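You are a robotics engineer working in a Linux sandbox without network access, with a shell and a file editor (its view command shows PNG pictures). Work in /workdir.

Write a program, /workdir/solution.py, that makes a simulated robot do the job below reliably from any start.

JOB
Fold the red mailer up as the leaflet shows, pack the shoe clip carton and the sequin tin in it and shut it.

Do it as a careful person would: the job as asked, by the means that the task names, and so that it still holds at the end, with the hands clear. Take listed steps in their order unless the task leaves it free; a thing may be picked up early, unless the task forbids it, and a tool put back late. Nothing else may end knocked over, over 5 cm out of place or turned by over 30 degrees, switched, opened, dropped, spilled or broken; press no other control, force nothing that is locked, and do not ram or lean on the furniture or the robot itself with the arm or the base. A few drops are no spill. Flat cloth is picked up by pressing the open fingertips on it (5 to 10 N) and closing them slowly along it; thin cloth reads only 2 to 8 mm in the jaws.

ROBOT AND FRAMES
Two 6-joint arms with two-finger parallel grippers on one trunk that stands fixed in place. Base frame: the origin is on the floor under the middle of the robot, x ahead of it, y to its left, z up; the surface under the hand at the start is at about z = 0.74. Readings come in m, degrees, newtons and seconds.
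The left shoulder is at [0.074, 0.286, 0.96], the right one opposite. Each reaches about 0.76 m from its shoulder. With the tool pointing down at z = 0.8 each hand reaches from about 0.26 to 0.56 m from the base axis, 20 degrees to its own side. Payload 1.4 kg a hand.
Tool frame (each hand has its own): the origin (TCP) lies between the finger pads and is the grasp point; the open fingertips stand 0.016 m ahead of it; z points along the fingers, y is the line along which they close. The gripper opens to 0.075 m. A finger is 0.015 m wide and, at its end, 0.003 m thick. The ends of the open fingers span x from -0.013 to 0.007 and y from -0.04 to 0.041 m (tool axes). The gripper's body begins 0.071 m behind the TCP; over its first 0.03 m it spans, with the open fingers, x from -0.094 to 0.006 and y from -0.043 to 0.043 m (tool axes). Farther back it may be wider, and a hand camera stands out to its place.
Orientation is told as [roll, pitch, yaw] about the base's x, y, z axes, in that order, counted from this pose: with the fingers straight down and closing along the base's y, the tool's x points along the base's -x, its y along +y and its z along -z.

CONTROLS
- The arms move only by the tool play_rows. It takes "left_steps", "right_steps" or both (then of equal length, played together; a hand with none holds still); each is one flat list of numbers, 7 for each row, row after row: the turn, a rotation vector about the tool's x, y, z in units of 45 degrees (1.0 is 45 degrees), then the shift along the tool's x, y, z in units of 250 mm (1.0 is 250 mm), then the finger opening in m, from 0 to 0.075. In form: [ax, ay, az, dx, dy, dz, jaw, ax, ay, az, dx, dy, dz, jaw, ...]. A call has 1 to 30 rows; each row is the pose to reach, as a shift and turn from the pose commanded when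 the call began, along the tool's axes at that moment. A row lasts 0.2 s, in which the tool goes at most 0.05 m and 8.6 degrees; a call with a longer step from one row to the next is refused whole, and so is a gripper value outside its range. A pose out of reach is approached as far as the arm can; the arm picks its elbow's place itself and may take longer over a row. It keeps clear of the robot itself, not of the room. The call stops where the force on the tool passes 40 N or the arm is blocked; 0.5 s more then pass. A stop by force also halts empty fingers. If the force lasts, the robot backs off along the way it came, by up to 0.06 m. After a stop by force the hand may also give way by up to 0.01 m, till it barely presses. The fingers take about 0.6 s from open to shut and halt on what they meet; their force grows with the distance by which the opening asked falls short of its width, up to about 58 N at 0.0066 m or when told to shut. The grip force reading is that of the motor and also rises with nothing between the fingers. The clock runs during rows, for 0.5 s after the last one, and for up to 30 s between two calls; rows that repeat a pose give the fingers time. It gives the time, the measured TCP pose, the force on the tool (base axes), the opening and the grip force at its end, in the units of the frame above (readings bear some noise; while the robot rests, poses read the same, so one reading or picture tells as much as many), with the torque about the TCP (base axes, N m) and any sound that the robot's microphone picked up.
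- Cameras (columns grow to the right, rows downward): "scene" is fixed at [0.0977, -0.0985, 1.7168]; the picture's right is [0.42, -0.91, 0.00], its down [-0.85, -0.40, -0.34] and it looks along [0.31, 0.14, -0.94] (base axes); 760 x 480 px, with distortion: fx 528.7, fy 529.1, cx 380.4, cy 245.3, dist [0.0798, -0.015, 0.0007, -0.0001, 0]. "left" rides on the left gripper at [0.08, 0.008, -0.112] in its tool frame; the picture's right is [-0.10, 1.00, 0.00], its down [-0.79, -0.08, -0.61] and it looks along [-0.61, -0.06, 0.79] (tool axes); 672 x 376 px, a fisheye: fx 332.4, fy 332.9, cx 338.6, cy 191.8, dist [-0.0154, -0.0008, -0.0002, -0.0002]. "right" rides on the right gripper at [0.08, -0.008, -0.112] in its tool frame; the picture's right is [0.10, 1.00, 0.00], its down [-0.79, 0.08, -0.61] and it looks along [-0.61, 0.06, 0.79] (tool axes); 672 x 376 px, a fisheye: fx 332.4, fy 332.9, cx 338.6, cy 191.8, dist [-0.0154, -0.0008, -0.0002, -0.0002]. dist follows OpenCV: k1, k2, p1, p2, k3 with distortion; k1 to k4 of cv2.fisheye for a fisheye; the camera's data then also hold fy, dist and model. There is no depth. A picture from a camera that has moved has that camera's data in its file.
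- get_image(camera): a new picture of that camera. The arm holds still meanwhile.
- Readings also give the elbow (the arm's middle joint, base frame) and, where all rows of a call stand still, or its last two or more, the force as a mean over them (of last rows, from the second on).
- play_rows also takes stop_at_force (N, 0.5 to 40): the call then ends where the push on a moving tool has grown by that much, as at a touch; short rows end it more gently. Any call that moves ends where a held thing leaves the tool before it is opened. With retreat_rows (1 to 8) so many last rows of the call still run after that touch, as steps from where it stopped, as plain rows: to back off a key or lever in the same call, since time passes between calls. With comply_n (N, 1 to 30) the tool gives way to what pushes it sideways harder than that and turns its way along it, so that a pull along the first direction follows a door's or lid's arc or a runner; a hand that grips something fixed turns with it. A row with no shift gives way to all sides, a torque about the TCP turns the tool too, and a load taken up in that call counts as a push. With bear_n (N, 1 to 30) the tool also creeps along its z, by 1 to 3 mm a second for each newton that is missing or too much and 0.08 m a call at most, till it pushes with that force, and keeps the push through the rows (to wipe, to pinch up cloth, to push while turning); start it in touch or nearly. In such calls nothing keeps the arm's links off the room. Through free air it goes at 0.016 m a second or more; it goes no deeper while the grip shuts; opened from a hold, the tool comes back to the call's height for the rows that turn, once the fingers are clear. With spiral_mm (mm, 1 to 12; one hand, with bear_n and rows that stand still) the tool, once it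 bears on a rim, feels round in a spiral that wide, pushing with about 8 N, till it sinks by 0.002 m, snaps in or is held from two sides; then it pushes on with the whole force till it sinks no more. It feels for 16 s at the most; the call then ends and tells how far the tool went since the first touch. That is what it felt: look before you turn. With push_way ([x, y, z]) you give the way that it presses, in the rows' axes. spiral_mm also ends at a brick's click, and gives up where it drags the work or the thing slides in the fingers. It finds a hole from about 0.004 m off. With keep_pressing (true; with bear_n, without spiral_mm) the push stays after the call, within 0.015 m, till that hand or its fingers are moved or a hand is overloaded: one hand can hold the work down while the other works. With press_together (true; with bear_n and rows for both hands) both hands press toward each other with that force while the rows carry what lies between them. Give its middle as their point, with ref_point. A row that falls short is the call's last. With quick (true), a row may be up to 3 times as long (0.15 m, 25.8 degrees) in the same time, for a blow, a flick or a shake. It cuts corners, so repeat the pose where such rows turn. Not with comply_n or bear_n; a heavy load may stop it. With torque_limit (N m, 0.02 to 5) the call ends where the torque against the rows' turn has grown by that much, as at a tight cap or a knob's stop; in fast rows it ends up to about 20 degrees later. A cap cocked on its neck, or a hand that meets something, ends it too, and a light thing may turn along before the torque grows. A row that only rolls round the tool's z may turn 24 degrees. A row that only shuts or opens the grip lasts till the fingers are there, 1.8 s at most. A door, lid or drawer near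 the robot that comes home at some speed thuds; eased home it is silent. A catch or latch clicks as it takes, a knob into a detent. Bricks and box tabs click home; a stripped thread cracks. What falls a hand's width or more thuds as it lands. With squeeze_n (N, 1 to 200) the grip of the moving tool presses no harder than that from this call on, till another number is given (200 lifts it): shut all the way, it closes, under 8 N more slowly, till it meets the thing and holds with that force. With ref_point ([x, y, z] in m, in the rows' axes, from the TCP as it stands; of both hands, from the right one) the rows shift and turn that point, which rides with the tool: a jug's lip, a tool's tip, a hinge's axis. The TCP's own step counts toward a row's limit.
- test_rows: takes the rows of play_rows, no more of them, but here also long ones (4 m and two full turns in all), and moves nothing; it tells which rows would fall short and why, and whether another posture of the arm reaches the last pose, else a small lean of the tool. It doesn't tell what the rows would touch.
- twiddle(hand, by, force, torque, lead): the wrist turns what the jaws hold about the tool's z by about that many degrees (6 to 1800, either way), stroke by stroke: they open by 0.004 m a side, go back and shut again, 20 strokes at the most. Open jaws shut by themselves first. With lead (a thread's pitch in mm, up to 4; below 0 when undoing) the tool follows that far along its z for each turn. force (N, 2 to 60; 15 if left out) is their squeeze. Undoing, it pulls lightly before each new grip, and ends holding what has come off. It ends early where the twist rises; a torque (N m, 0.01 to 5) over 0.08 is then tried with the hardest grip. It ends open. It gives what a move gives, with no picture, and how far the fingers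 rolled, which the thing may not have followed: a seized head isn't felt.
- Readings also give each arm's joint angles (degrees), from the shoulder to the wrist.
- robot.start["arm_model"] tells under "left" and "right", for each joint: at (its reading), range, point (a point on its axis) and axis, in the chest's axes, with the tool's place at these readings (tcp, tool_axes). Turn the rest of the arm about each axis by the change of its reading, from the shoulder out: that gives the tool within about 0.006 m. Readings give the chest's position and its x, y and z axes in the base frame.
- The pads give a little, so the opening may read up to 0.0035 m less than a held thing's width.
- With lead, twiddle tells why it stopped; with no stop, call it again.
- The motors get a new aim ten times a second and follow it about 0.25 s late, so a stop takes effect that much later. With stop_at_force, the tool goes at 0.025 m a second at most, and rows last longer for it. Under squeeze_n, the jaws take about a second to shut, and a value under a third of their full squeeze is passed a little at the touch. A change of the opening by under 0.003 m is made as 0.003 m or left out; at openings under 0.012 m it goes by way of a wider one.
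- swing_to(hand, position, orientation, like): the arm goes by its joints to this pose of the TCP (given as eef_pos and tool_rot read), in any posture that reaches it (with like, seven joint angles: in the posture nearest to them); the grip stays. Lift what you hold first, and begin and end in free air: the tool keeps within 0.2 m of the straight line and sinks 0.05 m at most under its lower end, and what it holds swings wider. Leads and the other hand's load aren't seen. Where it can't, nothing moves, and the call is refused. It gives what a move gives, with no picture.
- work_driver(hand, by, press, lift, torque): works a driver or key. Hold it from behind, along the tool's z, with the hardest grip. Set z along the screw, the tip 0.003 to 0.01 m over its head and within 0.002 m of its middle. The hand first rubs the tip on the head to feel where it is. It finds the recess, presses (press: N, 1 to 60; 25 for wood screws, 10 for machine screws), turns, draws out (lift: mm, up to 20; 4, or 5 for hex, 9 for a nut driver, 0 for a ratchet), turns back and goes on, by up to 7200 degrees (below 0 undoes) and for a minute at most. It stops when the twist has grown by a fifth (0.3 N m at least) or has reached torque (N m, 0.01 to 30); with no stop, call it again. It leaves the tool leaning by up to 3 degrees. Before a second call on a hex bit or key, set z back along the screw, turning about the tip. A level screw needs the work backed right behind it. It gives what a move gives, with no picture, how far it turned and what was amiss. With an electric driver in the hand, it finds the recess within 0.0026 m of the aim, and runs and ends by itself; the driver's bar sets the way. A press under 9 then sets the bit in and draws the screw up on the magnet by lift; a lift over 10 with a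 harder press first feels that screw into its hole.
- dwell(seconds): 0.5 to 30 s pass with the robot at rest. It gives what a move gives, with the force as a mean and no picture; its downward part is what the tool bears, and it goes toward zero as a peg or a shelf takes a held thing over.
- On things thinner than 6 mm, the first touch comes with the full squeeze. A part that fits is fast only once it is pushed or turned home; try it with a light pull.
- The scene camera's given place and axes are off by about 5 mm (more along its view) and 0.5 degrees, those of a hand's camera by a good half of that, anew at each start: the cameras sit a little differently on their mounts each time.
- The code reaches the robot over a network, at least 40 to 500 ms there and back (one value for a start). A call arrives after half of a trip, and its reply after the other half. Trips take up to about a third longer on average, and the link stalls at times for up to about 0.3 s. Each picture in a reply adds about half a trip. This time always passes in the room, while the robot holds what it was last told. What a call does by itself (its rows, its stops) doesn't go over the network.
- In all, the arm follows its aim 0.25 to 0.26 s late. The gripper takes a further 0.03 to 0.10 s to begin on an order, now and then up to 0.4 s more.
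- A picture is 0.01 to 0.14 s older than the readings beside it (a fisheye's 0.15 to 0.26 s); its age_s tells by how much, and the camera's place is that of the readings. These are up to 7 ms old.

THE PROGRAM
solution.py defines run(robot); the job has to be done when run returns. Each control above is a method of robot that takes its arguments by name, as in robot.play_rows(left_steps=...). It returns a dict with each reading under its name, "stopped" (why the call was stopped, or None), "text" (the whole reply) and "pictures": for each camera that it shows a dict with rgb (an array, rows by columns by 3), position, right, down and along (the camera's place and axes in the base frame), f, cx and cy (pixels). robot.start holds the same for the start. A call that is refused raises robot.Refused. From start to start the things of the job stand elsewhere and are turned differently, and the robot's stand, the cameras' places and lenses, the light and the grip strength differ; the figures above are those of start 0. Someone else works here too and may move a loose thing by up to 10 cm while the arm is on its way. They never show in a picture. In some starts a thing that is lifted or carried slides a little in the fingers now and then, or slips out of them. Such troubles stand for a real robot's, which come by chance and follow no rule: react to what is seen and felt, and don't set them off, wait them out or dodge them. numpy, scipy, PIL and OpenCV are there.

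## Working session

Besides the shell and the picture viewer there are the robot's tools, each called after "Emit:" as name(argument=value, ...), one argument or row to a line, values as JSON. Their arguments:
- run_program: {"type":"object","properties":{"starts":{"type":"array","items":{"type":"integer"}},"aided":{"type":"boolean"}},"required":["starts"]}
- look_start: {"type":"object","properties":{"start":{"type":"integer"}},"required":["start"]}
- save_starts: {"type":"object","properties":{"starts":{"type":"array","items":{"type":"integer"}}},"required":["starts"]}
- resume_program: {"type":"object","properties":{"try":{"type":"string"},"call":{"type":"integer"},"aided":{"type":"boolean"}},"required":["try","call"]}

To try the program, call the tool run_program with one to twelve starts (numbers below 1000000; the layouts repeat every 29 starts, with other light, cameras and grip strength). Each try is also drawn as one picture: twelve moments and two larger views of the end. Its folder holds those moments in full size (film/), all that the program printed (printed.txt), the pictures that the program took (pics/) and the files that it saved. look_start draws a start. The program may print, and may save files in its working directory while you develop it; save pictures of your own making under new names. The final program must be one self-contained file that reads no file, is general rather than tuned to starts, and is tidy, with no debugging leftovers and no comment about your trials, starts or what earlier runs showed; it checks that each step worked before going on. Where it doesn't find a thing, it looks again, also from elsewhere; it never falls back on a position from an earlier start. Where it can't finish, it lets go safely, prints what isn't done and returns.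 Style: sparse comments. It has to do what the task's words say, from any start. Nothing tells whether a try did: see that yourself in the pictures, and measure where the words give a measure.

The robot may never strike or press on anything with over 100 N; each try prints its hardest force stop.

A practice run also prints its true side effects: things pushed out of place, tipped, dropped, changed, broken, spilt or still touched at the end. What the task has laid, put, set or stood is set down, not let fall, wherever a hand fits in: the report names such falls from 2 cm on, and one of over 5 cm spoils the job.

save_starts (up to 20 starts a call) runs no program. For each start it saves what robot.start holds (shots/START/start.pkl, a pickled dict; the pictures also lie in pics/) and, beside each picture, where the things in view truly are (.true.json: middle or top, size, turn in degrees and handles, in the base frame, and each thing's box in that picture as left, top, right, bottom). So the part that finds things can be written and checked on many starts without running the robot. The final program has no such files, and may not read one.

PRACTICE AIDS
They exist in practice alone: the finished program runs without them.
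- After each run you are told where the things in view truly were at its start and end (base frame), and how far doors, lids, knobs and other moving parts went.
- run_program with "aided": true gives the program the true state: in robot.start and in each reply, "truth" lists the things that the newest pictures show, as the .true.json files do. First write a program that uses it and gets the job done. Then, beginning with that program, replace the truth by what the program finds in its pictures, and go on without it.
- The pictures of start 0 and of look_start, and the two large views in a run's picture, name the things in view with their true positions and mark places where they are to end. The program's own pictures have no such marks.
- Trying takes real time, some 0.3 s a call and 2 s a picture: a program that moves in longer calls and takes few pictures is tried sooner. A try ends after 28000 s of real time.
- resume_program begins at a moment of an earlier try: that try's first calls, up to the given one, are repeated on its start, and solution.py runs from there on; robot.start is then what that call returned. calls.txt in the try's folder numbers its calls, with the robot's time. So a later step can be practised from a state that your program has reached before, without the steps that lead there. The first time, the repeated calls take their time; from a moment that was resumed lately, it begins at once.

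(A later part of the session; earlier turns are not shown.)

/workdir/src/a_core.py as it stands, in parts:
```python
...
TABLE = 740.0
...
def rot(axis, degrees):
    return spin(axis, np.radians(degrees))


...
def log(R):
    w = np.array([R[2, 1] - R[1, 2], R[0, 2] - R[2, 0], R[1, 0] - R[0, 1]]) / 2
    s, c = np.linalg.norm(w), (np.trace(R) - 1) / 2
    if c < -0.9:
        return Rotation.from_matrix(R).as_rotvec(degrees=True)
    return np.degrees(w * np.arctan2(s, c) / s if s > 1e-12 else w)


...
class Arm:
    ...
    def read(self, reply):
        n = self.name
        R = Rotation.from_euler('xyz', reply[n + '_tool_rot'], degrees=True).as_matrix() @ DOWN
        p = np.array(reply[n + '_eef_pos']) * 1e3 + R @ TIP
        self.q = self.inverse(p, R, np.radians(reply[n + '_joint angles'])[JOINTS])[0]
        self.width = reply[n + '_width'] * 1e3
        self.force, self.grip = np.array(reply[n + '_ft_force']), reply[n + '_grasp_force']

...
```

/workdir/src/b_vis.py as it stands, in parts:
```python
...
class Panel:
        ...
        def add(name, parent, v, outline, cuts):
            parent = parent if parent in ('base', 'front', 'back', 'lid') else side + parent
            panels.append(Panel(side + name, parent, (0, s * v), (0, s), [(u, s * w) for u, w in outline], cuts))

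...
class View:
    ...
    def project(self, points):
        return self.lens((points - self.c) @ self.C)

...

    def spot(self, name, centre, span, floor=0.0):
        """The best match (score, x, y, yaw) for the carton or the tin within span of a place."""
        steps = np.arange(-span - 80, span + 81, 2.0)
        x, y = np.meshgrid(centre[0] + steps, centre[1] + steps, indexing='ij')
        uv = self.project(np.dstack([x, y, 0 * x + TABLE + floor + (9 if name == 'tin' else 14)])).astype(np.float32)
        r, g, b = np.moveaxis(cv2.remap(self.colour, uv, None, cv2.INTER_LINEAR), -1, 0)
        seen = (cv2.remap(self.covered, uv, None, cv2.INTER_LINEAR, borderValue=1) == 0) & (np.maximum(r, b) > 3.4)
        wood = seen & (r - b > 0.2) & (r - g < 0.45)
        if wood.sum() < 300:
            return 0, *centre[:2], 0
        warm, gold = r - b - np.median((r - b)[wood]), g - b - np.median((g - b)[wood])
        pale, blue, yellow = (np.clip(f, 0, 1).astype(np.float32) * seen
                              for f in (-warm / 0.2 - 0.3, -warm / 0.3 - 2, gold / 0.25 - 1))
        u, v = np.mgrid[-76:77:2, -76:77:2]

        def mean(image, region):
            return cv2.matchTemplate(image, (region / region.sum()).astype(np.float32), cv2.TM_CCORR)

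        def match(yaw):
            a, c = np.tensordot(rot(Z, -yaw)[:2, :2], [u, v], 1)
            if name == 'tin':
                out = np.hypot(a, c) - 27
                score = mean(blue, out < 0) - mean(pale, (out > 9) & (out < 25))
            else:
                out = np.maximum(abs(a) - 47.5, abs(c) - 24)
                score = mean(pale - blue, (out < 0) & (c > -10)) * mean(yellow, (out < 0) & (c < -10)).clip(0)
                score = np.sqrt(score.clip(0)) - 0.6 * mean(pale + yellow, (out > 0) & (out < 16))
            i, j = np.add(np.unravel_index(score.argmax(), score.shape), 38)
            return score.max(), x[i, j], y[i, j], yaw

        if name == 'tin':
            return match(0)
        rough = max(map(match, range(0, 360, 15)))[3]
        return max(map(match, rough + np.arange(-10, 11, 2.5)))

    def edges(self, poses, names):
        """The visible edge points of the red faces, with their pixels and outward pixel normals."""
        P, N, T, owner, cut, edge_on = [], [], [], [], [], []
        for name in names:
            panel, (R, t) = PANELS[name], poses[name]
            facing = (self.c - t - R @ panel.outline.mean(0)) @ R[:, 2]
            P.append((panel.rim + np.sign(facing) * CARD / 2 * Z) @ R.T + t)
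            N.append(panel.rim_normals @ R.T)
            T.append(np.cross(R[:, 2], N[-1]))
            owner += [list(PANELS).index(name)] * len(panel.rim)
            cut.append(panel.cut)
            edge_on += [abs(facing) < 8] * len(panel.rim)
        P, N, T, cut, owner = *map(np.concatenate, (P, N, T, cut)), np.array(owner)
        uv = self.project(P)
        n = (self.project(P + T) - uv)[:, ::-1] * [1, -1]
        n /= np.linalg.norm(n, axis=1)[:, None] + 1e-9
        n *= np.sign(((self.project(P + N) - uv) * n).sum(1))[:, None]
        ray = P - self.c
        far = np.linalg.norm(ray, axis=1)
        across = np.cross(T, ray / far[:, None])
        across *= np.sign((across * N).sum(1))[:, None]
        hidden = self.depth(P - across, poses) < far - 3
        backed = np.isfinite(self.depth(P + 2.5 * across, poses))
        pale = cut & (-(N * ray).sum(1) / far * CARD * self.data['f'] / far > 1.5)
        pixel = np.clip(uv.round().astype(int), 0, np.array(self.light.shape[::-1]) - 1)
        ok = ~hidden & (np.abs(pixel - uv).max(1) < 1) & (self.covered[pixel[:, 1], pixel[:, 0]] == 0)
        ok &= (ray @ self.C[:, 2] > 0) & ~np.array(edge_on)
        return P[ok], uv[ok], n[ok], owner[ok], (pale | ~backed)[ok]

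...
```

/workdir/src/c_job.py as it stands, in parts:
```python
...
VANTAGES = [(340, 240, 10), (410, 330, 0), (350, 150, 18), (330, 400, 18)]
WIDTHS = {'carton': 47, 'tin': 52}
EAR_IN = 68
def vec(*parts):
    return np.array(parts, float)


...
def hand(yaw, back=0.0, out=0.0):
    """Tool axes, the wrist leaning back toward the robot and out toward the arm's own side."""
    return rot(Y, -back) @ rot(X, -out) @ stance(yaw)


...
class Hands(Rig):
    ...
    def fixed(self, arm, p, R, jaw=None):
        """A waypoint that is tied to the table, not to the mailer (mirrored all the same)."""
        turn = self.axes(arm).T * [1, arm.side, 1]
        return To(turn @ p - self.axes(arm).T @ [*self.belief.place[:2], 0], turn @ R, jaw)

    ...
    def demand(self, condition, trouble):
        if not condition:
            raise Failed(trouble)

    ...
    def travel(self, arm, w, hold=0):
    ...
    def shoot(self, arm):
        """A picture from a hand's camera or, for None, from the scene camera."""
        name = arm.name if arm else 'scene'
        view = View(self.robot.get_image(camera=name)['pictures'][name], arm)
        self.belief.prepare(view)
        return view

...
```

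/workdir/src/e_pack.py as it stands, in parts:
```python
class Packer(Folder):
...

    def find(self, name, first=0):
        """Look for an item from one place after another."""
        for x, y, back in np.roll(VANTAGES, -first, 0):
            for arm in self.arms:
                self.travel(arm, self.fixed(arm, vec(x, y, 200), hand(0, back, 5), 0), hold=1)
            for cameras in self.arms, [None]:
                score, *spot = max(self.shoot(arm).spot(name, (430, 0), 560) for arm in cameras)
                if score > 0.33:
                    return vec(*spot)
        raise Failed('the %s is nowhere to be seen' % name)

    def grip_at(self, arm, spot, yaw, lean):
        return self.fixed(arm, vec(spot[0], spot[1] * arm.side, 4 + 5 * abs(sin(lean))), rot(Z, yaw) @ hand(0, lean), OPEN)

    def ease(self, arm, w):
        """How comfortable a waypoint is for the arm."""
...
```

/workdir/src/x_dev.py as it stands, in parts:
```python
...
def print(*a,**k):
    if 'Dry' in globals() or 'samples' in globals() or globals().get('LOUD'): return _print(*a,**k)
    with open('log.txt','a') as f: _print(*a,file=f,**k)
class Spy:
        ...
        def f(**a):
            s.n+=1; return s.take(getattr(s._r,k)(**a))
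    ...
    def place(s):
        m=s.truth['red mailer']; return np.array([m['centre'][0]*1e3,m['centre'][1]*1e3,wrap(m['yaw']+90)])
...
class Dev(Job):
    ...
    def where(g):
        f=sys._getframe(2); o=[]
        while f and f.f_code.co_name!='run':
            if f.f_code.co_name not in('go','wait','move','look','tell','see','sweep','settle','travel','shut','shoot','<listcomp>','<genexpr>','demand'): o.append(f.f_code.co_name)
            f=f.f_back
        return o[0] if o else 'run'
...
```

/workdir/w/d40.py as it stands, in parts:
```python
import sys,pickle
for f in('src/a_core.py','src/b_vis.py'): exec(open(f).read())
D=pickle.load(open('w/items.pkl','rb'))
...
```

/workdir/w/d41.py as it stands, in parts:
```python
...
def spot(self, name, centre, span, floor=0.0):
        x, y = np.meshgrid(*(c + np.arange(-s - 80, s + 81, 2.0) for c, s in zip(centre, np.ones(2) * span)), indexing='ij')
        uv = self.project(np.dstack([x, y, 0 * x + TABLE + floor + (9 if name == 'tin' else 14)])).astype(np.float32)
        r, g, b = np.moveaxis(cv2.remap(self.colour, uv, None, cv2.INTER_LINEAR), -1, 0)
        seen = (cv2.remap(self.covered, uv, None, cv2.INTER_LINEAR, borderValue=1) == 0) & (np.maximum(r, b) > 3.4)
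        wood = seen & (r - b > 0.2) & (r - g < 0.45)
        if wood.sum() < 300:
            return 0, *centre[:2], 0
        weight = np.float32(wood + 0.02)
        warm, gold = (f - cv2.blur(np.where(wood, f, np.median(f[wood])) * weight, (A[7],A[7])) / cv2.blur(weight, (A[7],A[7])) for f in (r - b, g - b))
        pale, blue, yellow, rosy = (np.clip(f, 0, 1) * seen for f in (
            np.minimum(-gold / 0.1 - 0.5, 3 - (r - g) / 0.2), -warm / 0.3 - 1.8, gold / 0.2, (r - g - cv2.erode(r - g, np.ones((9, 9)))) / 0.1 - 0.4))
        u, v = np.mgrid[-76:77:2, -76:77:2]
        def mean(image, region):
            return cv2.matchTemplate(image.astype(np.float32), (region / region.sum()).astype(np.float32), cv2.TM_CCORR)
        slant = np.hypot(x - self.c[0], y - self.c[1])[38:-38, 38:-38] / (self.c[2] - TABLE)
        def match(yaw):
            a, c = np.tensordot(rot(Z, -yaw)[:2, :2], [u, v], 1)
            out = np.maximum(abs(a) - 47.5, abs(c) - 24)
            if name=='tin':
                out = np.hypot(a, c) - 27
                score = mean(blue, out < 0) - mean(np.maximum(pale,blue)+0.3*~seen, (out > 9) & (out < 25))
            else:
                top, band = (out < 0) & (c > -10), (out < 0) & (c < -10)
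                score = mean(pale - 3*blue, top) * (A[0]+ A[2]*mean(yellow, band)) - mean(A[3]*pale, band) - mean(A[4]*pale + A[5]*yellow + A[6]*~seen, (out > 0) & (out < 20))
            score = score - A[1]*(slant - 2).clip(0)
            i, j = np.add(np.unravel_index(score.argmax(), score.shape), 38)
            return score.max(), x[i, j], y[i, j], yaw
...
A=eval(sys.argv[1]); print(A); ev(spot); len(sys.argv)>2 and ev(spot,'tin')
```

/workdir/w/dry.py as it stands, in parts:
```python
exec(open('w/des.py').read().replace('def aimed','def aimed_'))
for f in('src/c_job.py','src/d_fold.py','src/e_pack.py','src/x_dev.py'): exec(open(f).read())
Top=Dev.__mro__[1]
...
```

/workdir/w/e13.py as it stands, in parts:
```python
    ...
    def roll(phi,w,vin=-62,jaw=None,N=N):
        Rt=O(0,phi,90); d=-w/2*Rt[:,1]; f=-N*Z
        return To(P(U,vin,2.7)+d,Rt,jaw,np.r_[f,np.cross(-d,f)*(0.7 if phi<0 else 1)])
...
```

View /workdir/w/m0.png

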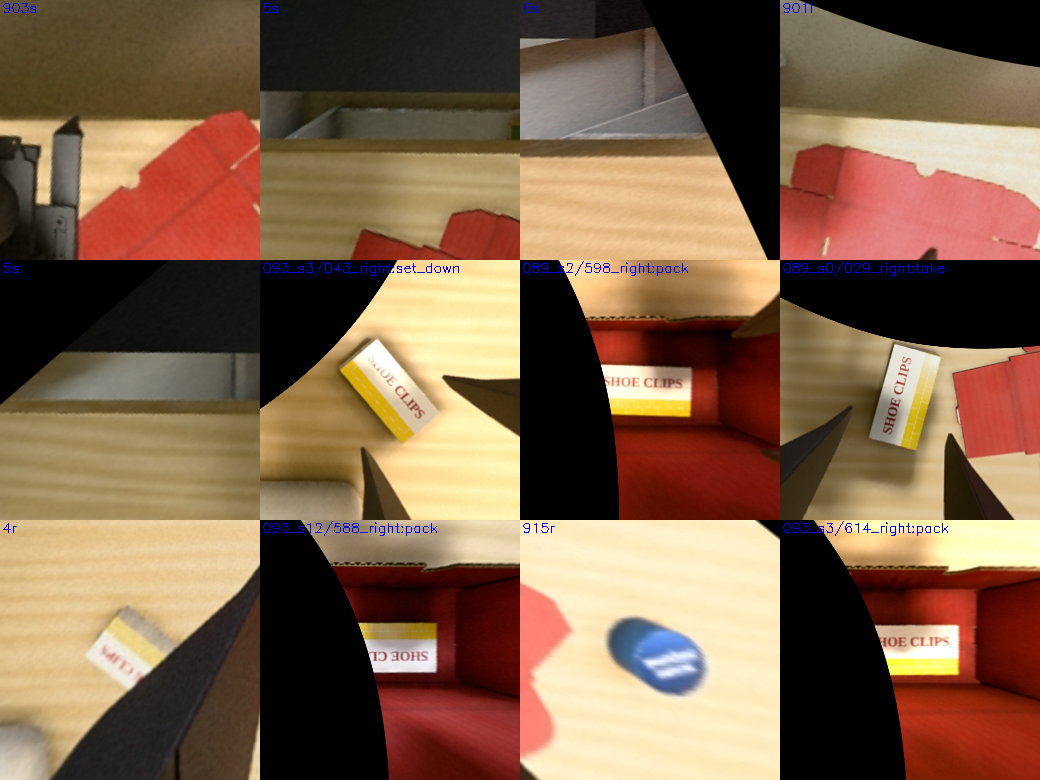

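```bash
cd /workdir; python - <<'E'
s=open('w/d41.py').read()
s=s.replace("warm, gold = (f","warm, gold, bright = (f").replace("for f in (r - b, g - b))","for f in (r - b, g - b, g))")
s=s.replace("pale, blue, yellow, rosy =","pale, blue, yellow, lit =").replace("(r - g - cv2.erode(r - g, np.ones((9, 9)))) / 0.1 - 0.4))","A[8] + bright / 0.25))")
s=s.replace("mean(pale - 3*blue, top)","mean(pale*lit - 3*blue, top)")
open('w/d41.py','w').write(s)
E
python w/d41.py "(0.6,0.2,0.5,0.4,0.7,0.3,0.15,151,1.6)" > w/o1.txt 2>&1 & python w/d41.py "(0.5,0.2,0.6,0.3,0.7,0.3,0.1,201,2.0)" t; wait; cat w/o1.txt
```

```text
(0.5, 0.2, 0.6, 0.3, 0.7, 0.3, 0.1, 201, 2.0)
carton hits 274 near 117 pct5/25/50 [0.63 0.77 0.86]
 low 932r 0.25 4r 0.36 093_s3/614_right:pack 0.47 16r 0.50 089_s0/029_right:take 0.51 8r 0.59 915r 0.63 918r 0.64
 fp  5s 0.65(252,-390) 901l 0.60(274,-70) 093_s4/593_left:take 0.59(246,248) 927r 0.58(266,-554) 093_s4/059_left:take 0.56(248,104) 900s 0.56(472,-512) 937s 0.53(510,-540) 20s 0.51(582,-562)
 miss 0 []
 err n 49 rms [6.3 8.9 0.9] worst [('093_s12/588_right:pack', [-6.0, 26.0, 0.0]), ('093_s9/032_right:take', [11.0, -21.0, -1.0]), ('089_s0/027_right:find', [22.0, -11.0, 0.0])]
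tin hits 299 near 109 pct5/25/50 [0.68 0.79 0.84]
 low 918r 0.53 929r 0.59 1r 0.59 900r 0.60 28l 0.64 089_s2/619_left:pack 0.68 093_s3/639_left:pack 0.68 093_s6/040_right:find 0.70
 fp  915r 0.56(524,416) 914r 0.39(632,-536) 3r 0.18(634,-520) 929s 0.16(634,-526) 900s 0.06(634,-564) 906l 0.02(626,564) 913s 0.01(562,-544) 935l 0.01(628,564)
 miss 1 [('924l', 473, '0.00')]
 err n 50 rms [3.4 4.2 0. ] worst [('089_s0/063_left:set_down', [6.0, -9.0, 0.0]), ('093_s3/639_left:pack', [0.0, -10.0, 0.0]), ('089_s7/585_left:take', [5.0, -8.0, 0.0])]
(0.6, 0.2, 0.5, 0.4, 0.7, 0.3, 0.15, 151, 1.6)
carton hits 276 near 117 pct5/25/50 [0.54 0.74 0.84]
 low 932r 0.25 4r 0.38 093_s3/614_right:pack 0.42 089_s0/029_right:take 0.46 16r 0.50 089_s2/598_right:pack 0.53 089_s16/044_right:set_down 0.54 8r 0.61
 fp  5s 0.65(252,-390) 903s 0.64(328,-110) 901l 0.63(272,-78) 093_s4/593_left:take 0.60(246,248) 900s 0.58(472,-512) 093_s4/059_left:take 0.57(248,104) 927r 0.55(266,-554) 937s 0.55(510,-540)
 miss 0 []
 err n 49 rms [5.9 9.  0.9] worst [('093_s12/588_right:pack', [-6.0, 26.0, 0.0]), ('093_s9/032_right:take', [11.0, -21.0, -1.0]), ('089_s0/027_right:find', [22.0, -11.0, 0.0])]
```

```bash
cd /workdir; python - <<'E'
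s=open('w/d41.py').read()
s=s.replace("(out > 0) & (out < 20))\n","(out > 0) & (out < 20)) - A[9]*mean(pale, (abs(a)>55)&(abs(a)<72)&(abs(c-7)<17))\n")
open('w/d41.py','w').write(s)
E
python w/d41.py "(0.5,0.2,0.6,0.3,0.4,0.3,0.1,201,2.0,0.5)" > w/o1.txt 2>&1 & python w/d41.py "(0.55,0.15,0.5,0.3,0.6,0.3,0.1,201,2.0,0.4)"; wait; cat w/o1.txt
```

```text
(0.55, 0.15, 0.5, 0.3, 0.6, 0.3, 0.1, 201, 2.0, 0.4)
carton hits 283 near 117 pct5/25/50 [0.6  0.72 0.82]
 low 932r 0.25 4r 0.37 093_s3/614_right:pack 0.45 16r 0.48 089_s0/029_right:take 0.51 8r 0.58 093_s3/043_right:set_down 0.61 089_s2/598_right:pack 0.63
 fp  938r 0.51(588,-562) 924s 0.51(504,-518) 927l 0.47(392,-216) 903s 0.43(330,-110) 901l 0.42(272,-76) 927r 0.40(616,-434) 5s 0.37(288,168) 937s 0.37(510,-540)
 miss 0 []
 err n 50 rms [6.2 8.9 0.8] worst [('093_s12/588_right:pack', [-6.0, 26.0, 0.0]), ('089_s0/027_right:find', [22.0, -11.0, 0.0]), ('093_s9/032_right:take', [9.0, -21.0, -1.0])]
(0.5, 0.2, 0.6, 0.3, 0.4, 0.3, 0.1, 201, 2.0, 0.5)
carton hits 281 near 117 pct5/25/50 [0.63 0.77 0.87]
 low 932r 0.26 4r 0.39 093_s3/614_right:pack 0.47 16r 0.50 089_s0/029_right:take 0.56 8r 0.59 915r 0.64 918r 0.65
 fp  924s 0.57(504,-518) 938r 0.54(588,-562) 903s 0.48(328,-110) 901l 0.46(272,-76) 093_s4/593_left:take 0.46(246,248) 5s 0.43(288,164) 20s 0.43(582,-564) 927r 0.43(616,-434)
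 miss 0 []
 err n 49 rms [6.2 8.4 0.8] worst [('093_s12/588_right:pack', [-6.0, 26.0, 0.0]), ('089_s0/027_right:find', [22.0, -11.0, 0.0]), ('093_s9/032_right:take', [9.0, -21.0, -1.0])]
```

```bash
cd /workdir; sed -n '/^#3[4-9][0-9]/p;/^#4[0-2][0-9]/p' runs/093_start9/log.txt | cut -c1-190; grep -n -B1 -A1 "out of reach" runs/093_start9/calls.txt | head -5
```

```text
#342 raise_side l[-18 172 64]e[3 0 2] | lo14 lt6 li21 
#343 raise_side l[-18 145 97]e[1 -2 2] | lo37 lt8 li24 
#344 raise_side l[-18 105 117]e[-3 -1 2] | lo61 
#345 raise_side l[-18 69 121]e[-4 1 -1] | lo81 
#346 raise_side l[-18 198 88]e[0 0 1] | lo38 lt1 li16 
#352 inspect see0.96 t1  off[ 3.4 -7.  -0.3]  |  
#355 steady r[42 89 47]e[-1 1 -2] w2.2 | rbe89 box[435 3 3 0] 
#359 roll_side l[-13 153 68]e[-1 -1 1] | lo56 rbe90 
#360 roll_side l[-12 125 76]e[-3 -2 -1] | lo72 
#361 roll_side l[-12 94 78]e[-2 -1 -2] | lbe89 lo88 lt4 li18 box[433 1 4 0] 
#362 roll_side l[-12 78 74]e[-3 0 0] | lfe108 lbe97 lo93 lt14 li30 rbe93 box[431 0 6 1] 
#363 roll_side l[-13 73 68]e[-3 -1 -1] | fr80 lfe110 lt34 li34 
#364 roll_side l[-15 69 59]e[-2 0 -1] | lfe106 lbe100 lt59 
#365 roll_side l[-17 70 49]e[-3 -3 -1] | lfe91 lbe95 lo90 lt69 li51 
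#366 roll_side r[25 85 39]e[-1 3 -1] w2.2 | lfe88 lbe89 lo85 lt66 li59 
#367 roll_side l[-18 74 36]e[-5 -3 -4] | ba90 lo88 lt76 li72 
#368 roll_side l[-18 82 25]e[-6 -7 -4] | li95 
#369 pinch_side l[-17 83 21]e[-1 -4 1] | lt73 rbe91 box[435 3 3 0] 
#370 pinch_side l[-17 83 21]e[-2 -2 1] | lo90 lt69 li111 
#372 pinch_side l[-17 85 21]e[-4 -4 0] w9.6 | lfe90 lt71 li109 
#374 pinch_side l[-21 82 21]e[-2 1 -3] w13.6 | lt74 li106 left hand out of reach, approached as far as the arm can: row 2 (row 2: the arm would meet the other arm; short by 0.005 m and 1.0
#375 pinch_side l[-21 82 21]e[-7 8 -14] | lt71 li109 
#376 pinch_side l[-37 83 72]e[-14 12 -23] | ba91 lt67 li98 box[432 5 6 0] 
#378 park l[-29 268 135]e[0 0 -1] | fr78 lfe87 lo88 lt66 li85 
#380 lock_side see0.74 t3  off[ 3.6 -6.8 -0.3] lo-37 lt+11 li+11 rbe-9 WRONG |  
#381 release r[11 86 77]e[4 -1 4] | ba79 lbe84 lt41 rbe82 
#383 park r[-68 260 135]e[3 -1 0] | lo52 li64 
#386 inspect see0.79 t5  off[ 4.3 -6.8 -0.5] lbe+6 lt+35 li+33 WRONG |  
#389 steady r[32 89 43]e[-1 1 0] w2.2 | rbe89 box[436 2 3 0] 
#394 stand_side l[-23 81 67]e[-1 -7 4] | lo71 
#395 stand_side l[-22 63 71]e[0 -5 6] | ba82 lfe91 lbe90 lo90 rbe91 box[435 2 4 3] 
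#396 stand_side l[-19 69 64]e[-1 -7 5] w52.4 |  box[435 0 5 2] 
#397 roll_side l[-17 70 49]e[-6 -6 2] | fr80 ba80 lfe113 lbe89 lo88 lt35 li80 box[434 0 5 0] 
#398 roll_side r[25 85 39]e[0 4 0] w2.2 | rbe92 
#399 roll_side l[-18 74 36]e[-5 -10 12] w36.9 | lfe110 lbe91 lo90 lt16 li104 lw0 
#400 roll_side l[-18 82 25]e[-3 -15 20] w33.2 | lfe102 lt6 li118 
#401 pinch_side l[-29 79 18]e[0 1 -1] | ba91 lfe90 lt58 li117 stopped in row 1 (left hand): the held thing left the tool; the commanded pose is now the measured one
#402 pinch_side l[-17 83 21]e[-4 0 -2] | lt60 li119 rbe89 box[439 3 3 0] 
#404 pinch_side l[-17 85 21]e[-7 -2 -4] w9.6 | lt62 
#405 pinch_side l[-17 86 21]e[-7 -2 -4] w12.4 | li117 
#406 pinch_side l[-17 87 21]e[-7 -2 -4] w15.5 | lt64 
#407 pinch_side l[-29 92 6]e[0 -1 0] | lt62 left hand out of reach, approached as far as the arm can: row 1 (row 1: the arm would meet the other arm; short by 0.029 m and 6.0
#408 pinch_side l[-29 92 6]e[0 -1 1] w24.5 |  left hand out of reach, approached as far as the arm can: row 1 (row 1: the arm would meet the other arm; short by 0.011 m and 2.0
#408 DEMAND pinch_side: a move was cut short llow a turn about the tool's z of: [0.0, -70.0]
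#409 withdraw l[-26 98 9]e[0 -1 1] w40.3 |  left hand out of reach, approached as far as the arm can: row 1 (row 1: the arm can't take that pose from this posture; short by 0
#411 withdraw r[-12 87 71]e[3 -2 2] | rbe82 
#415 park l[-26 269 135]e[2 0 1] | fr77 ba73 lid0 lfe87 lbe84 lo52 lt31 li70 lw-2 box[349 355 -36 75] 
#419 inspect see0.00 t5 NOFIT off[  88.3 -355.8   40.5] ba+15 lbe+6 lt+45 li+28 WRONG |  
#424 inspect see0.00 t6 NOFIT off[  88.3 -355.8   40.5] ba+15 lbe+6 lt+45 li+28 WRONG |  
#424 DEMAND inspect: the mailer cannot be made out 
```

```bash
cd /workdir; python - <<'E'
p='src/b_vis.py'; s=open(p).read()
a=s.index("    def spot(self"); b=s.index("    def edges(self")
s=s[:a]+'''    def spot(self, name, centre, span, floor=0.0):
        """The best match (score, x, y, yaw) for the carton or the tin within span of a place."""
        x, y = np.meshgrid(*(c + np.arange(-s - 80, s + 81, 2.0) for c, s in zip(centre, span * np.ones(2))), indexing='ij')
        uv = self.project(np.dstack([x, y, 0 * x + TABLE + floor + (9 if name == 'tin' else 14)])).astype(np.float32)
        r, g, b = np.moveaxis(cv2.remap(self.colour, uv, None, cv2.INTER_LINEAR), -1, 0)
        seen = (cv2.remap(self.covered, uv, None, cv2.INTER_LINEAR, borderValue=1) == 0) & (np.maximum(r, b) > 3.4)
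        wood = seen & (r - b > 0.2) & (r - g < 0.45)
        if wood.sum() < 300:
            return 0, *centre[:2], 0
        blur, weight = partial(cv2.blur, ksize=(201, 201)), np.float32(wood + 0.02)
        warm, gold, bright = (f - blur(np.where(wood, f, np.median(f[wood])) * weight) / blur(weight) for f in (r - b, g - b, g))
        pale, blue, yellow, lit = (np.clip(f, 0, 1) * seen for f in (
            np.minimum(-gold / 0.1 - 0.5, 3 - (r - g) / 0.2), -warm / 0.3 - 1.8, gold / 0.2, 2 + bright / 0.25))
        slope = np.hypot(x - self.c[0], y - self.c[1]) / (self.c[2] - TABLE)
        u, v = np.mgrid[-76:77:2, -76:77:2]

        def mean(image, region):
            return cv2.matchTemplate(np.float32(image), np.float32(region / region.sum()), cv2.TM_CCORR)

        def match(yaw):
            a, c = np.tensordot(rot(Z, -yaw)[:2, :2], [u, v], 1)
            if name == 'tin':
                out = np.hypot(a, c) - 27
                score = mean(blue, out < 0) - mean(np.maximum(pale, blue) + 0.3 * ~seen, (out > 9) & (out < 25))
            else:
                out = np.maximum(abs(a) - 47.5, abs(c) - 24)
                band, ends = (out < 0) & (c < -10), (abs(abs(a) - 63.5) < 8.5) & (abs(c - 7) < 17)
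                score = (mean(pale * lit - 3 * blue, (out < 0) & ~band) * (0.55 + 0.5 * mean(yellow, band))
                         - 0.3 * mean(pale, band) - 0.4 * mean(pale, ends)
                         - mean(0.6 * pale + 0.3 * yellow + 0.1 * ~seen, (out > 0) & (out < 20)))
            score = score - 0.15 * (slope[38:-38, 38:-38] - 2).clip(0)
            i, j = np.add(np.unravel_index(score.argmax(), score.shape), 38)
            return score.max(), x[i, j], y[i, j], yaw

        if name == 'tin':
            return match(0)
        rough = max(map(match, range(0, 360, 15)))[3]
        return max(map(match, rough + np.arange(-10, 11, 2.5)))

'''+s[b:]
open(p,'w').write(s)
p='src/e_pack.py'; s=open(p).read()
a=s.index("    def find(self"); b=s.index("    def grip_at(")
s=s[:a]+'''    def find(self, name, first=0):
        """Look for an item from one place after another."""
        found = []
        for x, y, back in np.roll(VANTAGES, -first, 0):
            for arm in self.arms:
                self.travel(arm, self.fixed(arm, vec(x, y, 200), hand(0, back, 5), 0), hold=1)
            found += [self.shoot(arm).spot(name, *TABLE_TOP) for arm in self.arms]
            if max(found)[0] > 0.58:
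                break
        if max(found)[0] < MATCH:
            found.append(self.shoot(None).spot(name, *TABLE_TOP))
        self.demand(max(found)[0] > MATCH, 'the %s is nowhere to be seen' % name)
        return vec(*max(found)[1:])

'''+s[b:]
s=s.replace("score > 0.33","score > MATCH")
open(p,'w').write(s)
p='src/c_job.py'; s=open(p).read()
s=s.replace("WIDTHS = {","TABLE_TOP = (430, 0), (200, 560)\nMATCH = 0.33\nWIDTHS = {")
open(p,'w').write(s)
E
grep -n "374\|375" runs/093_start9/calls.txt | cut -c1-600; ls runs/093_start9 | grep -v state | head; grep -rh "out of reach" runs/*/printed.txt | head -3 | cut -c1-700
```

```text
374:374 787.4 s play_rows
375:375 788.9 s play_rows
calls.txt
film
film.png
log.txt
pics
printed.txt
shots.pkl
solution.py
#14 24s up |r aim[-111.  -22.    6.] err[-4.  -4.5 -4.4] |  box[443. -21.   0.] z1 t0 right hand out of reach, approached as far as the arm can: row 1 (row 1: the arm would meet the other arm; short by 0.021 m and 3.0 degrees)
#15 24s up |r aim[-110.  -22.   12.] err[ -5.2  -4.5 -10.4] |  box[443. -21.   0.] z1 t0 right hand out of reach, approached as far as the arm can: row 1 (row 1: the arm would meet the other arm; short by 0.003 m and 1.0 degrees)
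#16 26s up |r aim[-108.  -22.   18.] err[ -6.4  -4.5 -16.4] |  box[443. -21.   0.] z1 t0 right hand out of reach, approached as far as the arm can: row 2 (row 2: the arm would meet the other arm; short by 0.005 m and 1.0 degrees)
```

```bash
cd /workdir; for s in 3 8 26; do echo "--- $s"; grep -E "steady|roll_side|stand_side|pinch_side|click_side|lock_side" runs/093_start$s/log.txt | cut -c1-125 | sed 's/stopped in row/STOP/; s/ *$//' | awk -v s=$s '{n=substr($1,2)+0} (s==3&&n<372)||(s==8&&n>445&&n<512)||(s==26&&n>503&&n<545)'; done
```

```text
--- 3
#345 steady r[42 91 46]e[3 -2 1] w2.1 | rbe88 box[443 1 3 0]
#349 roll_side l[-13 153 68]e[-1 -3 1] | lo56 box[441 1 4 0]
#350 roll_side l[-12 127 76]e[-3 -2 1] | lo70 rbe90
#351 roll_side l[-12 96 78]e[-2 -1 -1] | lbe88 lo87 lt4 li19 box[440 -1 5 0]
#352 roll_side l[-12 78 74]e[-3 2 -2] | lfe107 lbe98 lo93 lt12 li30 rbe92 box[438 -2 6 0]
#353 roll_side l[-13 73 68]e[-2 1 -1] | lfe113 lbe100 lt32 li35
#354 roll_side l[-15 69 59]e[-2 2 -1] | lfe108 lt59
#355 roll_side l[-17 70 49]e[-3 -5 -1] | lfe97 lo91 lt68 li50
#356 roll_side r[25 85 39]e[2 2 1] w2.1 | ba90 lfe88 lbe89 lo86 li57
#357 roll_side l[-18 74 36]e[-5 -3 -4] | lo88 lt73 li74
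#358 roll_side l[-18 82 25]e[-4 -6 -1] | lt71 li100
#360 pinch_side l[-17 83 21]e[-3 -3 1] | lfe90 lo90 li111 box[440 -1 5 0]
#363 pinch_side l[-17 86 21]e[-4 -5 1] w11.4 | li109
#365 pinch_side l[-17 87 21]e[-2 -6 -2] | ba91 lt64 rbe89 box[442 1 3 1]
#366 pinch_side l[-37 83 72]e[1 -1 0] | lfe87 lbe87 lo62 lt42 li67
#369 lock_side see0.91 t1  off[ 0.  -6.2  0.2] lo-10 lt+40 li+39 rbe-12 WRONG |
--- 8
#452 steady l[25 84 40]e[2 1 2] w9.0 | li86 box[437 41 0 0]
#456 roll_side r[-13 147 70]e[-1 -2 1] | rbe86 ro59
#457 roll_side r[-12 128 75]e[-1 -2 -2] | ro71 ri27
#458 roll_side r[-12 100 77]e[1 -1 1] | rfe89 rbe89 ro86 rt4 ri29
#459 roll_side r[-12 78 74]e[0 4 -1] | ro90 rt13 ri45
#460 roll_side r[-13 73 68]e[-1 0 -2] | rt24 ri58
#461 roll_side r[-15 69 59]e[-2 1 -3] | ri78
#462 roll_side r[-17 70 49]e[-6 3 -8] | ro87 rt22 ri107
#463 roll_side l[25 84 40]e[2 -2 1] w9.0 | ro84 ri109
#464 roll_side r[-18 74 36]e[-7 3 -9] | ro89 rt20 ri128
#465 roll_side r[-18 82 25]e[-6 0 -2] | ro90 rt34 ri132
#466 pinch_side r[-25 83 20]e[0 1 -1] | rt43 ri126 STOP 1 (right hand): the held thing left the tool; the commanded
#467 pinch_side r[-21 84 20]e[0 1 -1] | rt53 ri124 box[439 43 1 0] STOP 8 (right hand): the held thing left the too
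#468 pinch_side r[-17 83 21]e[-3 2 -2] w8.7 | rt58 ri121
#469 pinch_side r[-17 85 21]e[-5 1 -2] w9.9 | rt60
#470 pinch_side r[-17 86 21]e[-5 0 -2] w12.3 | ri118
#471 pinch_side r[-17 87 21]e[-5 0 -2] w15.0 | rt64 ri116
#472 pinch_side r[-24 93 6]e[0 -1 0] | fr86 rt59 ri120 right hand out of reach, approached as far as the arm can: row 1 (row
#473 pinch_side r[-37 83 72]e[-8 9 -23] | ro86 rt41 ri99 box[434 37 -1 0]
#477 lock_side see0.85 t1  off[-2.7  0.3 -0.3] lt-8 li+18 rbe+5 rt+41 ri+34 WRONG |
#487 steady l[25 84 40]e[-1 0 -1] w9.0 |  box[434 34 -1 0]
#492 stand_side r[-23 81 67]e[-2 -7 4] | rbe88 ro78
#493 stand_side r[-22 63 71]e[0 -1 3] | rfe90 rbe90 ro90
#494 stand_side r[-19 69 64]e[0 -4 2] w52.5 |  box[436 37 -1 0]
#495 roll_side r[-17 70 49]e[-5 1 -6] | ro82 ri95
#496 roll_side l[25 84 40]e[0 2 -1] w9.0 | ri96
#497 roll_side r[-18 74 36]e[-6 3 -9] | ro88 rt45 ri107
#498 roll_side r[-18 82 25]e[-7 -1 -9] | ro90 rt52 ri121
#499 pinch_side r[-17 83 21]e[-6 -2 -3] | ri119
#500 pinch_side r[-17 83 21]e[-6 0 -3] | rt58 ri121
#501 pinch_side r[-17 83 21]e[-5 0 -3] w8.4 | rt59
#502 pinch_side r[-17 85 21]e[-7 -1 -3] w9.6 | rt63 ri117
#503 pinch_side r[-17 86 21]e[-7 -1 -4] w12.6 | rt66 ri114
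#504 pinch_side r[-17 87 21]e[-7 -1 -4] w15.6 | rt70 ri110
#505 pinch_side r[-17 87 21]e[-3 -4 -5] | rt59 ri114
#506 pinch_side r[-37 83 72]e[4 -1 2] | rfe87 rbe86 ro54 rt38 ri72
#509 lock_side see0.85 t1  off[-3.1  0.9 -0.2] lt-8 li+18 rbe+4 rt+45 ri+35 WRONG |
--- 26
#505 roll_side r[-18 74 36]e[-5 0 -6] | ro89 rt98 ri47
#506 roll_side r[-18 82 25]e[-5 -3 0] w21.1 | rt93 ri69 box[425 44 -2 0]
#507 pinch_side r[-17 83 21]e[-4 -3 4] w20.7 | ro90 rt89 ri73
#508 pinch_side r[-16 82 23]e[1 1 -1] w15.2 | rt70 ri108 box[427 47 -1 0] STOP 6 (right hand): the held thing left
#509 pinch_side r[-16 83 21]e[1 0 1] | rt73 STOP 2 (right hand): the held thing left the tool; the commanded pose i
#510 pinch_side r[-15 82 24]e[-2 1 -3] w8.5 | ri106 STOP 1 (right hand): the held thing left the tool; the commande
#511 pinch_side r[-17 85 21]e[-1 -2 0] w10.0 | rt80 ri100 heard: click
#512 pinch_side r[-17 86 21]e[-1 -3 0] w12.6 | rt84 ri97
#513 pinch_side r[-19 85 21]e[-2 1 -3] w14.4 | rt88 ri92 right hand out of reach, approached as far as the arm can: row 2 (ro
#514 pinch_side r[-19 85 21]e[-6 8 -13] |  box[426 45 -2 0]
#515 pinch_side r[-37 83 72]e[-8 21 -33] | rt84 ri96 box[420 39 -5 2]
#536 click_side r[-4 82 68]e[-1 -1 1] |  right hand out of reach, approached as far as the arm can: row 2 (row 2: the arm wou
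#539 click_side r[-4 81 62]e[0 -7 -1] | rt95 ri85
#542 click_side r[2 73 75]e[0 0 1] |  right hand out of reach, approached as far as the arm can: row 4 (row 4: the arm would
#542 DEMAND click_side: a move was cut short n about the tool's z of: [170.0, -70.0]
```

```bash
cd /workdir; cat > w/locks.py <<'E'
import sys,re,glob
for d in sorted(glob.glob('runs/%s_start*'%sys.argv[1])):
    cur=None; A={}
    for l in open(d+'/log.txt'):
        if '|' not in l: continue
        head,news=l.split('|',1)
        for k,v in re.findall(r'\b([lr][oti])(-?\d+)',news): A[k]=int(v)
        m=re.match(r'#(\d+) (\w+) ([lr])\[(.*?)\]e\[(.*?)\](?: MISS\d+)?(?: w([\d.]+))?',head)
        if not m: continue
        n,f,s,p,e,w=m.groups()
        if f=='steady': 
            side='r' if s=='l' else 'l'; cur=[]; print('\n%s %s#%s hold w%s:'%(d[9:].replace('start','s'),side,n,w),end='')
        if f in('pinch_side','click_side') or (f=='roll_side' and s==side and p.split()[2] in('25','49')):
            print(' %s%s e(%s)%s %d/%d%s%s%s'%(f[0],int(n)%100,e,' w%.0f'%float(w) if w else '',A.get(side+'t',0),A.get(side+'i',0),' STOP'*('stopped' in news),' OOR'*('out of reach' in news),' CLICK'*('click' in news)),end=';')
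print()
E
python w/locks.py 093
```

```text
s12 l#378 hold w2.2: r88 e(-2 -4 -2) 69/51; r91 e(-2 -6 -2) 75/96; p93 e(-2 -3 0) 69/111; p95 e(-1 -4 1) w10 71/109; p96 e(-1 -5 1) w12 74/106; p97 e(-1 -5 1) w14 76/104; p98 e(-2 -3 -3) 71/108; c3 e(-1 1 -2) 71/108; c9 e(-1 -2 2) 75/104; c10 e(0 -1 2) 80/99 CLICK; c11 e(-1 0 1) 87/92;
s12 r#473 hold w8.8: r83 e(-5 4 -7) 91/34; r86 e(-4 0 0) w21 90/72; p87 e(-5 1 4) w20 87/76; p88 e(-4 5 3) 73/107; p90 e(-5 4 4) w10 80/100 CLICK; p91 e(-5 4 3) w13 86/94; p92 e(-5 4 3) w16 90/91;
s26 l#342 hold w2.2: r52 e(-3 -2 -4) 70/55; r55 e(-4 -7 -5) 76/95; p56 e(-2 -5 0) 73/98; p57 e(-2 -3 -1) 69/111; p59 e(-3 -5 0) w9 71/109; p60 e(-2 -5 0) w12 74/106; p62 e(0 -6 -1) 70/109; c77 e(1 -2 1) 57/93; c78 e(-2 -2 -1) 42/64; c79 e(1 -1 1) 44/68; c83 e(0 0 2) 46/72; c84 e(-1 -3 0) 46/72; c85 e(-1 -9 -1) 44/75; c86 e(-4 -8 -5) 44/75; c88 e(1 -1 2) 44/64;
s26 l#399 hold w2.2: r7 e(-5 -3 1) 35/83; r10 e(-7 -1 -9) 70/108; p11 e(-4 -4 -2) 66/104; p12 e(-4 -1 -3) 69/111; p14 e(-6 -3 -2) w10 72/108; p15 e(-6 -4 -2) w12 77/103; p16 e(-6 -4 -3) w15 80/100 CLICK; p17 e(0 -3 -1) 78/100; c29 e(-2 -3 -1) 87/92; c30 e(-2 -3 -1) 91/88;
s26 r#493 hold w8.9:
s26 r#495 hold w8.9: r3 e(-4 2 -7) 90/37; r6 e(-5 -3 0) w21 93/69; p7 e(-4 -3 4) w21 89/73; p8 e(1 1 -1) w15 70/108 STOP; p9 e(1 0 1) 73/108 STOP; p10 e(-2 1 -3) w8 73/106 STOP; p11 e(-1 -2 0) w10 80/100 CLICK; p12 e(-1 -3 0) w13 84/97; p13 e(-2 1 -3) w14 88/92 OOR; p14 e(-6 8 -13) 88/92; p15 e(-8 21 -33) 84/96; c36 e(-1 -1 1) 84/96 OOR; c39 e(0 -7 -1) 95/85; c42 e(0 0 1) 95/85 OOR;
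s26 r#555 hold w8.9:
s26 r#557 hold w8.9: c71 e(0 -1 0) 95/85;
s3 l#345 hold w2.1: r55 e(-3 -5 -1) 68/50; r58 e(-4 -6 -1) 71/100; p60 e(-3 -3 1) 71/111; p63 e(-4 -5 1) w11 71/109; p65 e(-2 -6 -2) 64/109; p66 e(1 -1 0) 42/67;
s3 l#378 hold w2.4: r86 e(-5 -5 2) 33/84; r89 e(-8 -4 -7) 66/111; p90 e(-3 -7 0) 63/106; p91 e(-4 -4 -1) 67/113; p93 e(-5 -5 -1) w9 69/111; p94 e(-5 -6 -1) w11 73/107; p95 e(-6 -6 -1) w14 77/103; p96 e(-3 -5 -3) 73/106; c8 e(-1 -2 1) 80/99 CLICK; c9 e(-2 -1 -1) 90/89; p9 e(-2 -3 4) w20 85/94; p10 e(-2 2 3) 85/94; p12 e(-1 0 4) w10 85/94 CLICK; p13 e(-1 0 3) w13 85/94; p15 e(1 -1 -2) 85/94; c28 e(1 0 0) 85/94;
s4 l#362 hold w2.2: r72 e(-4 -3 -4) 69/55; r75 e(-5 -4 -3) w9 68/112; p76 e(-3 -4 -1) 68/104; p77 e(1 1 1) 68/110 STOP; p78 e(-1 1 -2) w10 68/110 STOP; p79 e(-2 -4 0) w10 75/105; p80 e(-2 -4 0) w12 77/104; p82 e(-3 -3 -4) 73/106; c94 e(-1 -2 0) 77/102; c95 e(-1 -2 0) 81/98 CLICK; c96 e(-1 -1 -1) 87/92;
s4 r#455 hold w8.8: r65 e(-4 0 -7) 88/37; r68 e(-4 -4 0) w21 93/69; p69 e(-4 -4 3) 87/76; p70 e(-3 1 3) 70/110; p72 e(-4 -1 4) w10 76/104; p73 e(-4 -1 4) w12 82/98 CLICK; p74 e(-4 -1 4) w15 89/91; c87 e(-2 -2 0) 89/89; c88 e(-3 -3 0) 94/85;
s5 l#375 hold w2.3: r85 e(-3 -4 -3) 70/51; r88 e(-4 -7 -1) 78/91; p90 e(-2 -4 3) 68/112; p92 e(-3 -5 3) w10 73/107; p93 e(-3 -6 3) w11 77/103; p94 e(-3 -6 3) w14 79/101; p95 e(1 -7 -1) 74/105; c3 e(-1 0 -1) 74/105; c6 e(0 -1 1) 78/102; c7 e(0 -2 1) 82/98 CLICK; c8 e(-1 -2 0) 87/92;
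s5 r#474 hold w9.0: r84 e(-4 3 -6) 90/35; r87 e(-4 -2 -1) w21 94/68; p88 e(-5 -2 3) w21 89/74; p89 e(-1 0 -1) w15 70/109 STOP; p90 e(1 0 1) 72/109 STOP; p92 e(-2 1 -1) w10 77/103; p93 e(-2 0 -1) w12 81/99 CLICK; p94 e(-2 0 -1) w15 84/97; c7 e(-1 -1 0) 86/93; c8 e(-1 -2 0) 88/91;
s8 l#322 hold w2.1: r32 e(-2 -2 -3) 70/54; r35 e(-4 -8 0) 84/85; p36 e(-3 -7 4) 80/88; p37 e(-1 -4 4) 70/110; p39 e(-2 -6 4) w10 76/104; p40 e(-2 -7 4) w11 80/101 CLICK; p41 e(-2 -7 4) w14 82/98; p42 e(-1 -6 -1) 80/98; c54 e(-1 -3 0) 87/92; c55 e(-1 -3 -1) 93/86;
s8 r#452 hold w9.0: r62 e(-6 3 -8) 22/107; r65 e(-6 0 -2) 34/132; p66 e(0 1 -1) 43/126 STOP; p67 e(0 1 -1) 53/124 STOP; p68 e(-3 2 -2) w9 58/121; p69 e(-5 1 -2) w10 60/121; p70 e(-5 0 -2) w12 60/118; p71 e(-5 0 -2) w15 64/116; p72 e(0 -1 0) 59/120 OOR; p73 e(-8 9 -23) 41/99;
s8 r#487 hold w9.0: r95 e(-5 1 -6) 34/95; r98 e(-7 -1 -9) 52/121; p99 e(-6 -2 -3) 52/119; p0 e(-6 0 -3) 58/121; p1 e(-5 0 -3) w8 59/121; p2 e(-7 -1 -3) w10 63/117; p3 e(-7 -1 -4) w13 66/114; p4 e(-7 -1 -4) w16 70/110; p5 e(-3 -4 -5) 59/114; p6 e(4 -1 2) 38/72;
s8 r#518 hold w9.0: r26 e(-5 3 -6) 38/93; r29 e(-8 1 -9) 56/117; p31 e(-4 1 -2) 60/120; p33 e(-6 -1 -3) w10 64/116; p34 e(-6 -1 -3) w12 71/110; p35 e(-6 -1 -4) w15 78/102; p36 e(-2 -3 -4) 62/111; p37 e(2 0 -1) 42/72;
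s8 r#549 hold w9.0: r57 e(-6 4 -6) 42/90; r60 e(-9 2 -10) 61/114; p61 e(-7 0 -4) 61/111; p62 e(-5 3 -3) 62/118; p64 e(-7 1 -3) w10 66/114; p65 e(-7 1 -4) w13 74/107; p66 e(-6 1 -4) w16 80/100 CLICK; p67 e(-2 -1 -3) 77/102; c77 e(1 -2 0) 88/92; c78 e(0 -2 -1) 95/86;
s9 l#355 hold w2.2: r65 e(-3 -3 -1) 69/51; r68 e(-6 -7 -4) 76/95; p69 e(-1 -4 1) 73/95; p70 e(-2 -2 1) 69/111; p72 e(-4 -4 0) w10 71/109; p74 e(-2 1 -3) w14 74/106 OOR; p75 e(-7 8 -14) 71/109; p76 e(-14 12 -23) 67/98;
s9 l#389 hold w2.2: r97 e(-6 -6 2) 35/80; r0 e(-3 -15 20) w33 6/118; p1 e(0 1 -1) 58/117 STOP; p2 e(-4 0 -2) 60/119; p4 e(-7 -2 -4) w10 62/119; p5 e(-7 -2 -4) w12 62/117; p6 e(-7 -2 -4) w16 64/117; p7 e(0 -1 0) 62/117 OOR; p8 e(0 -1 1) w24 62/117 OOR;
```

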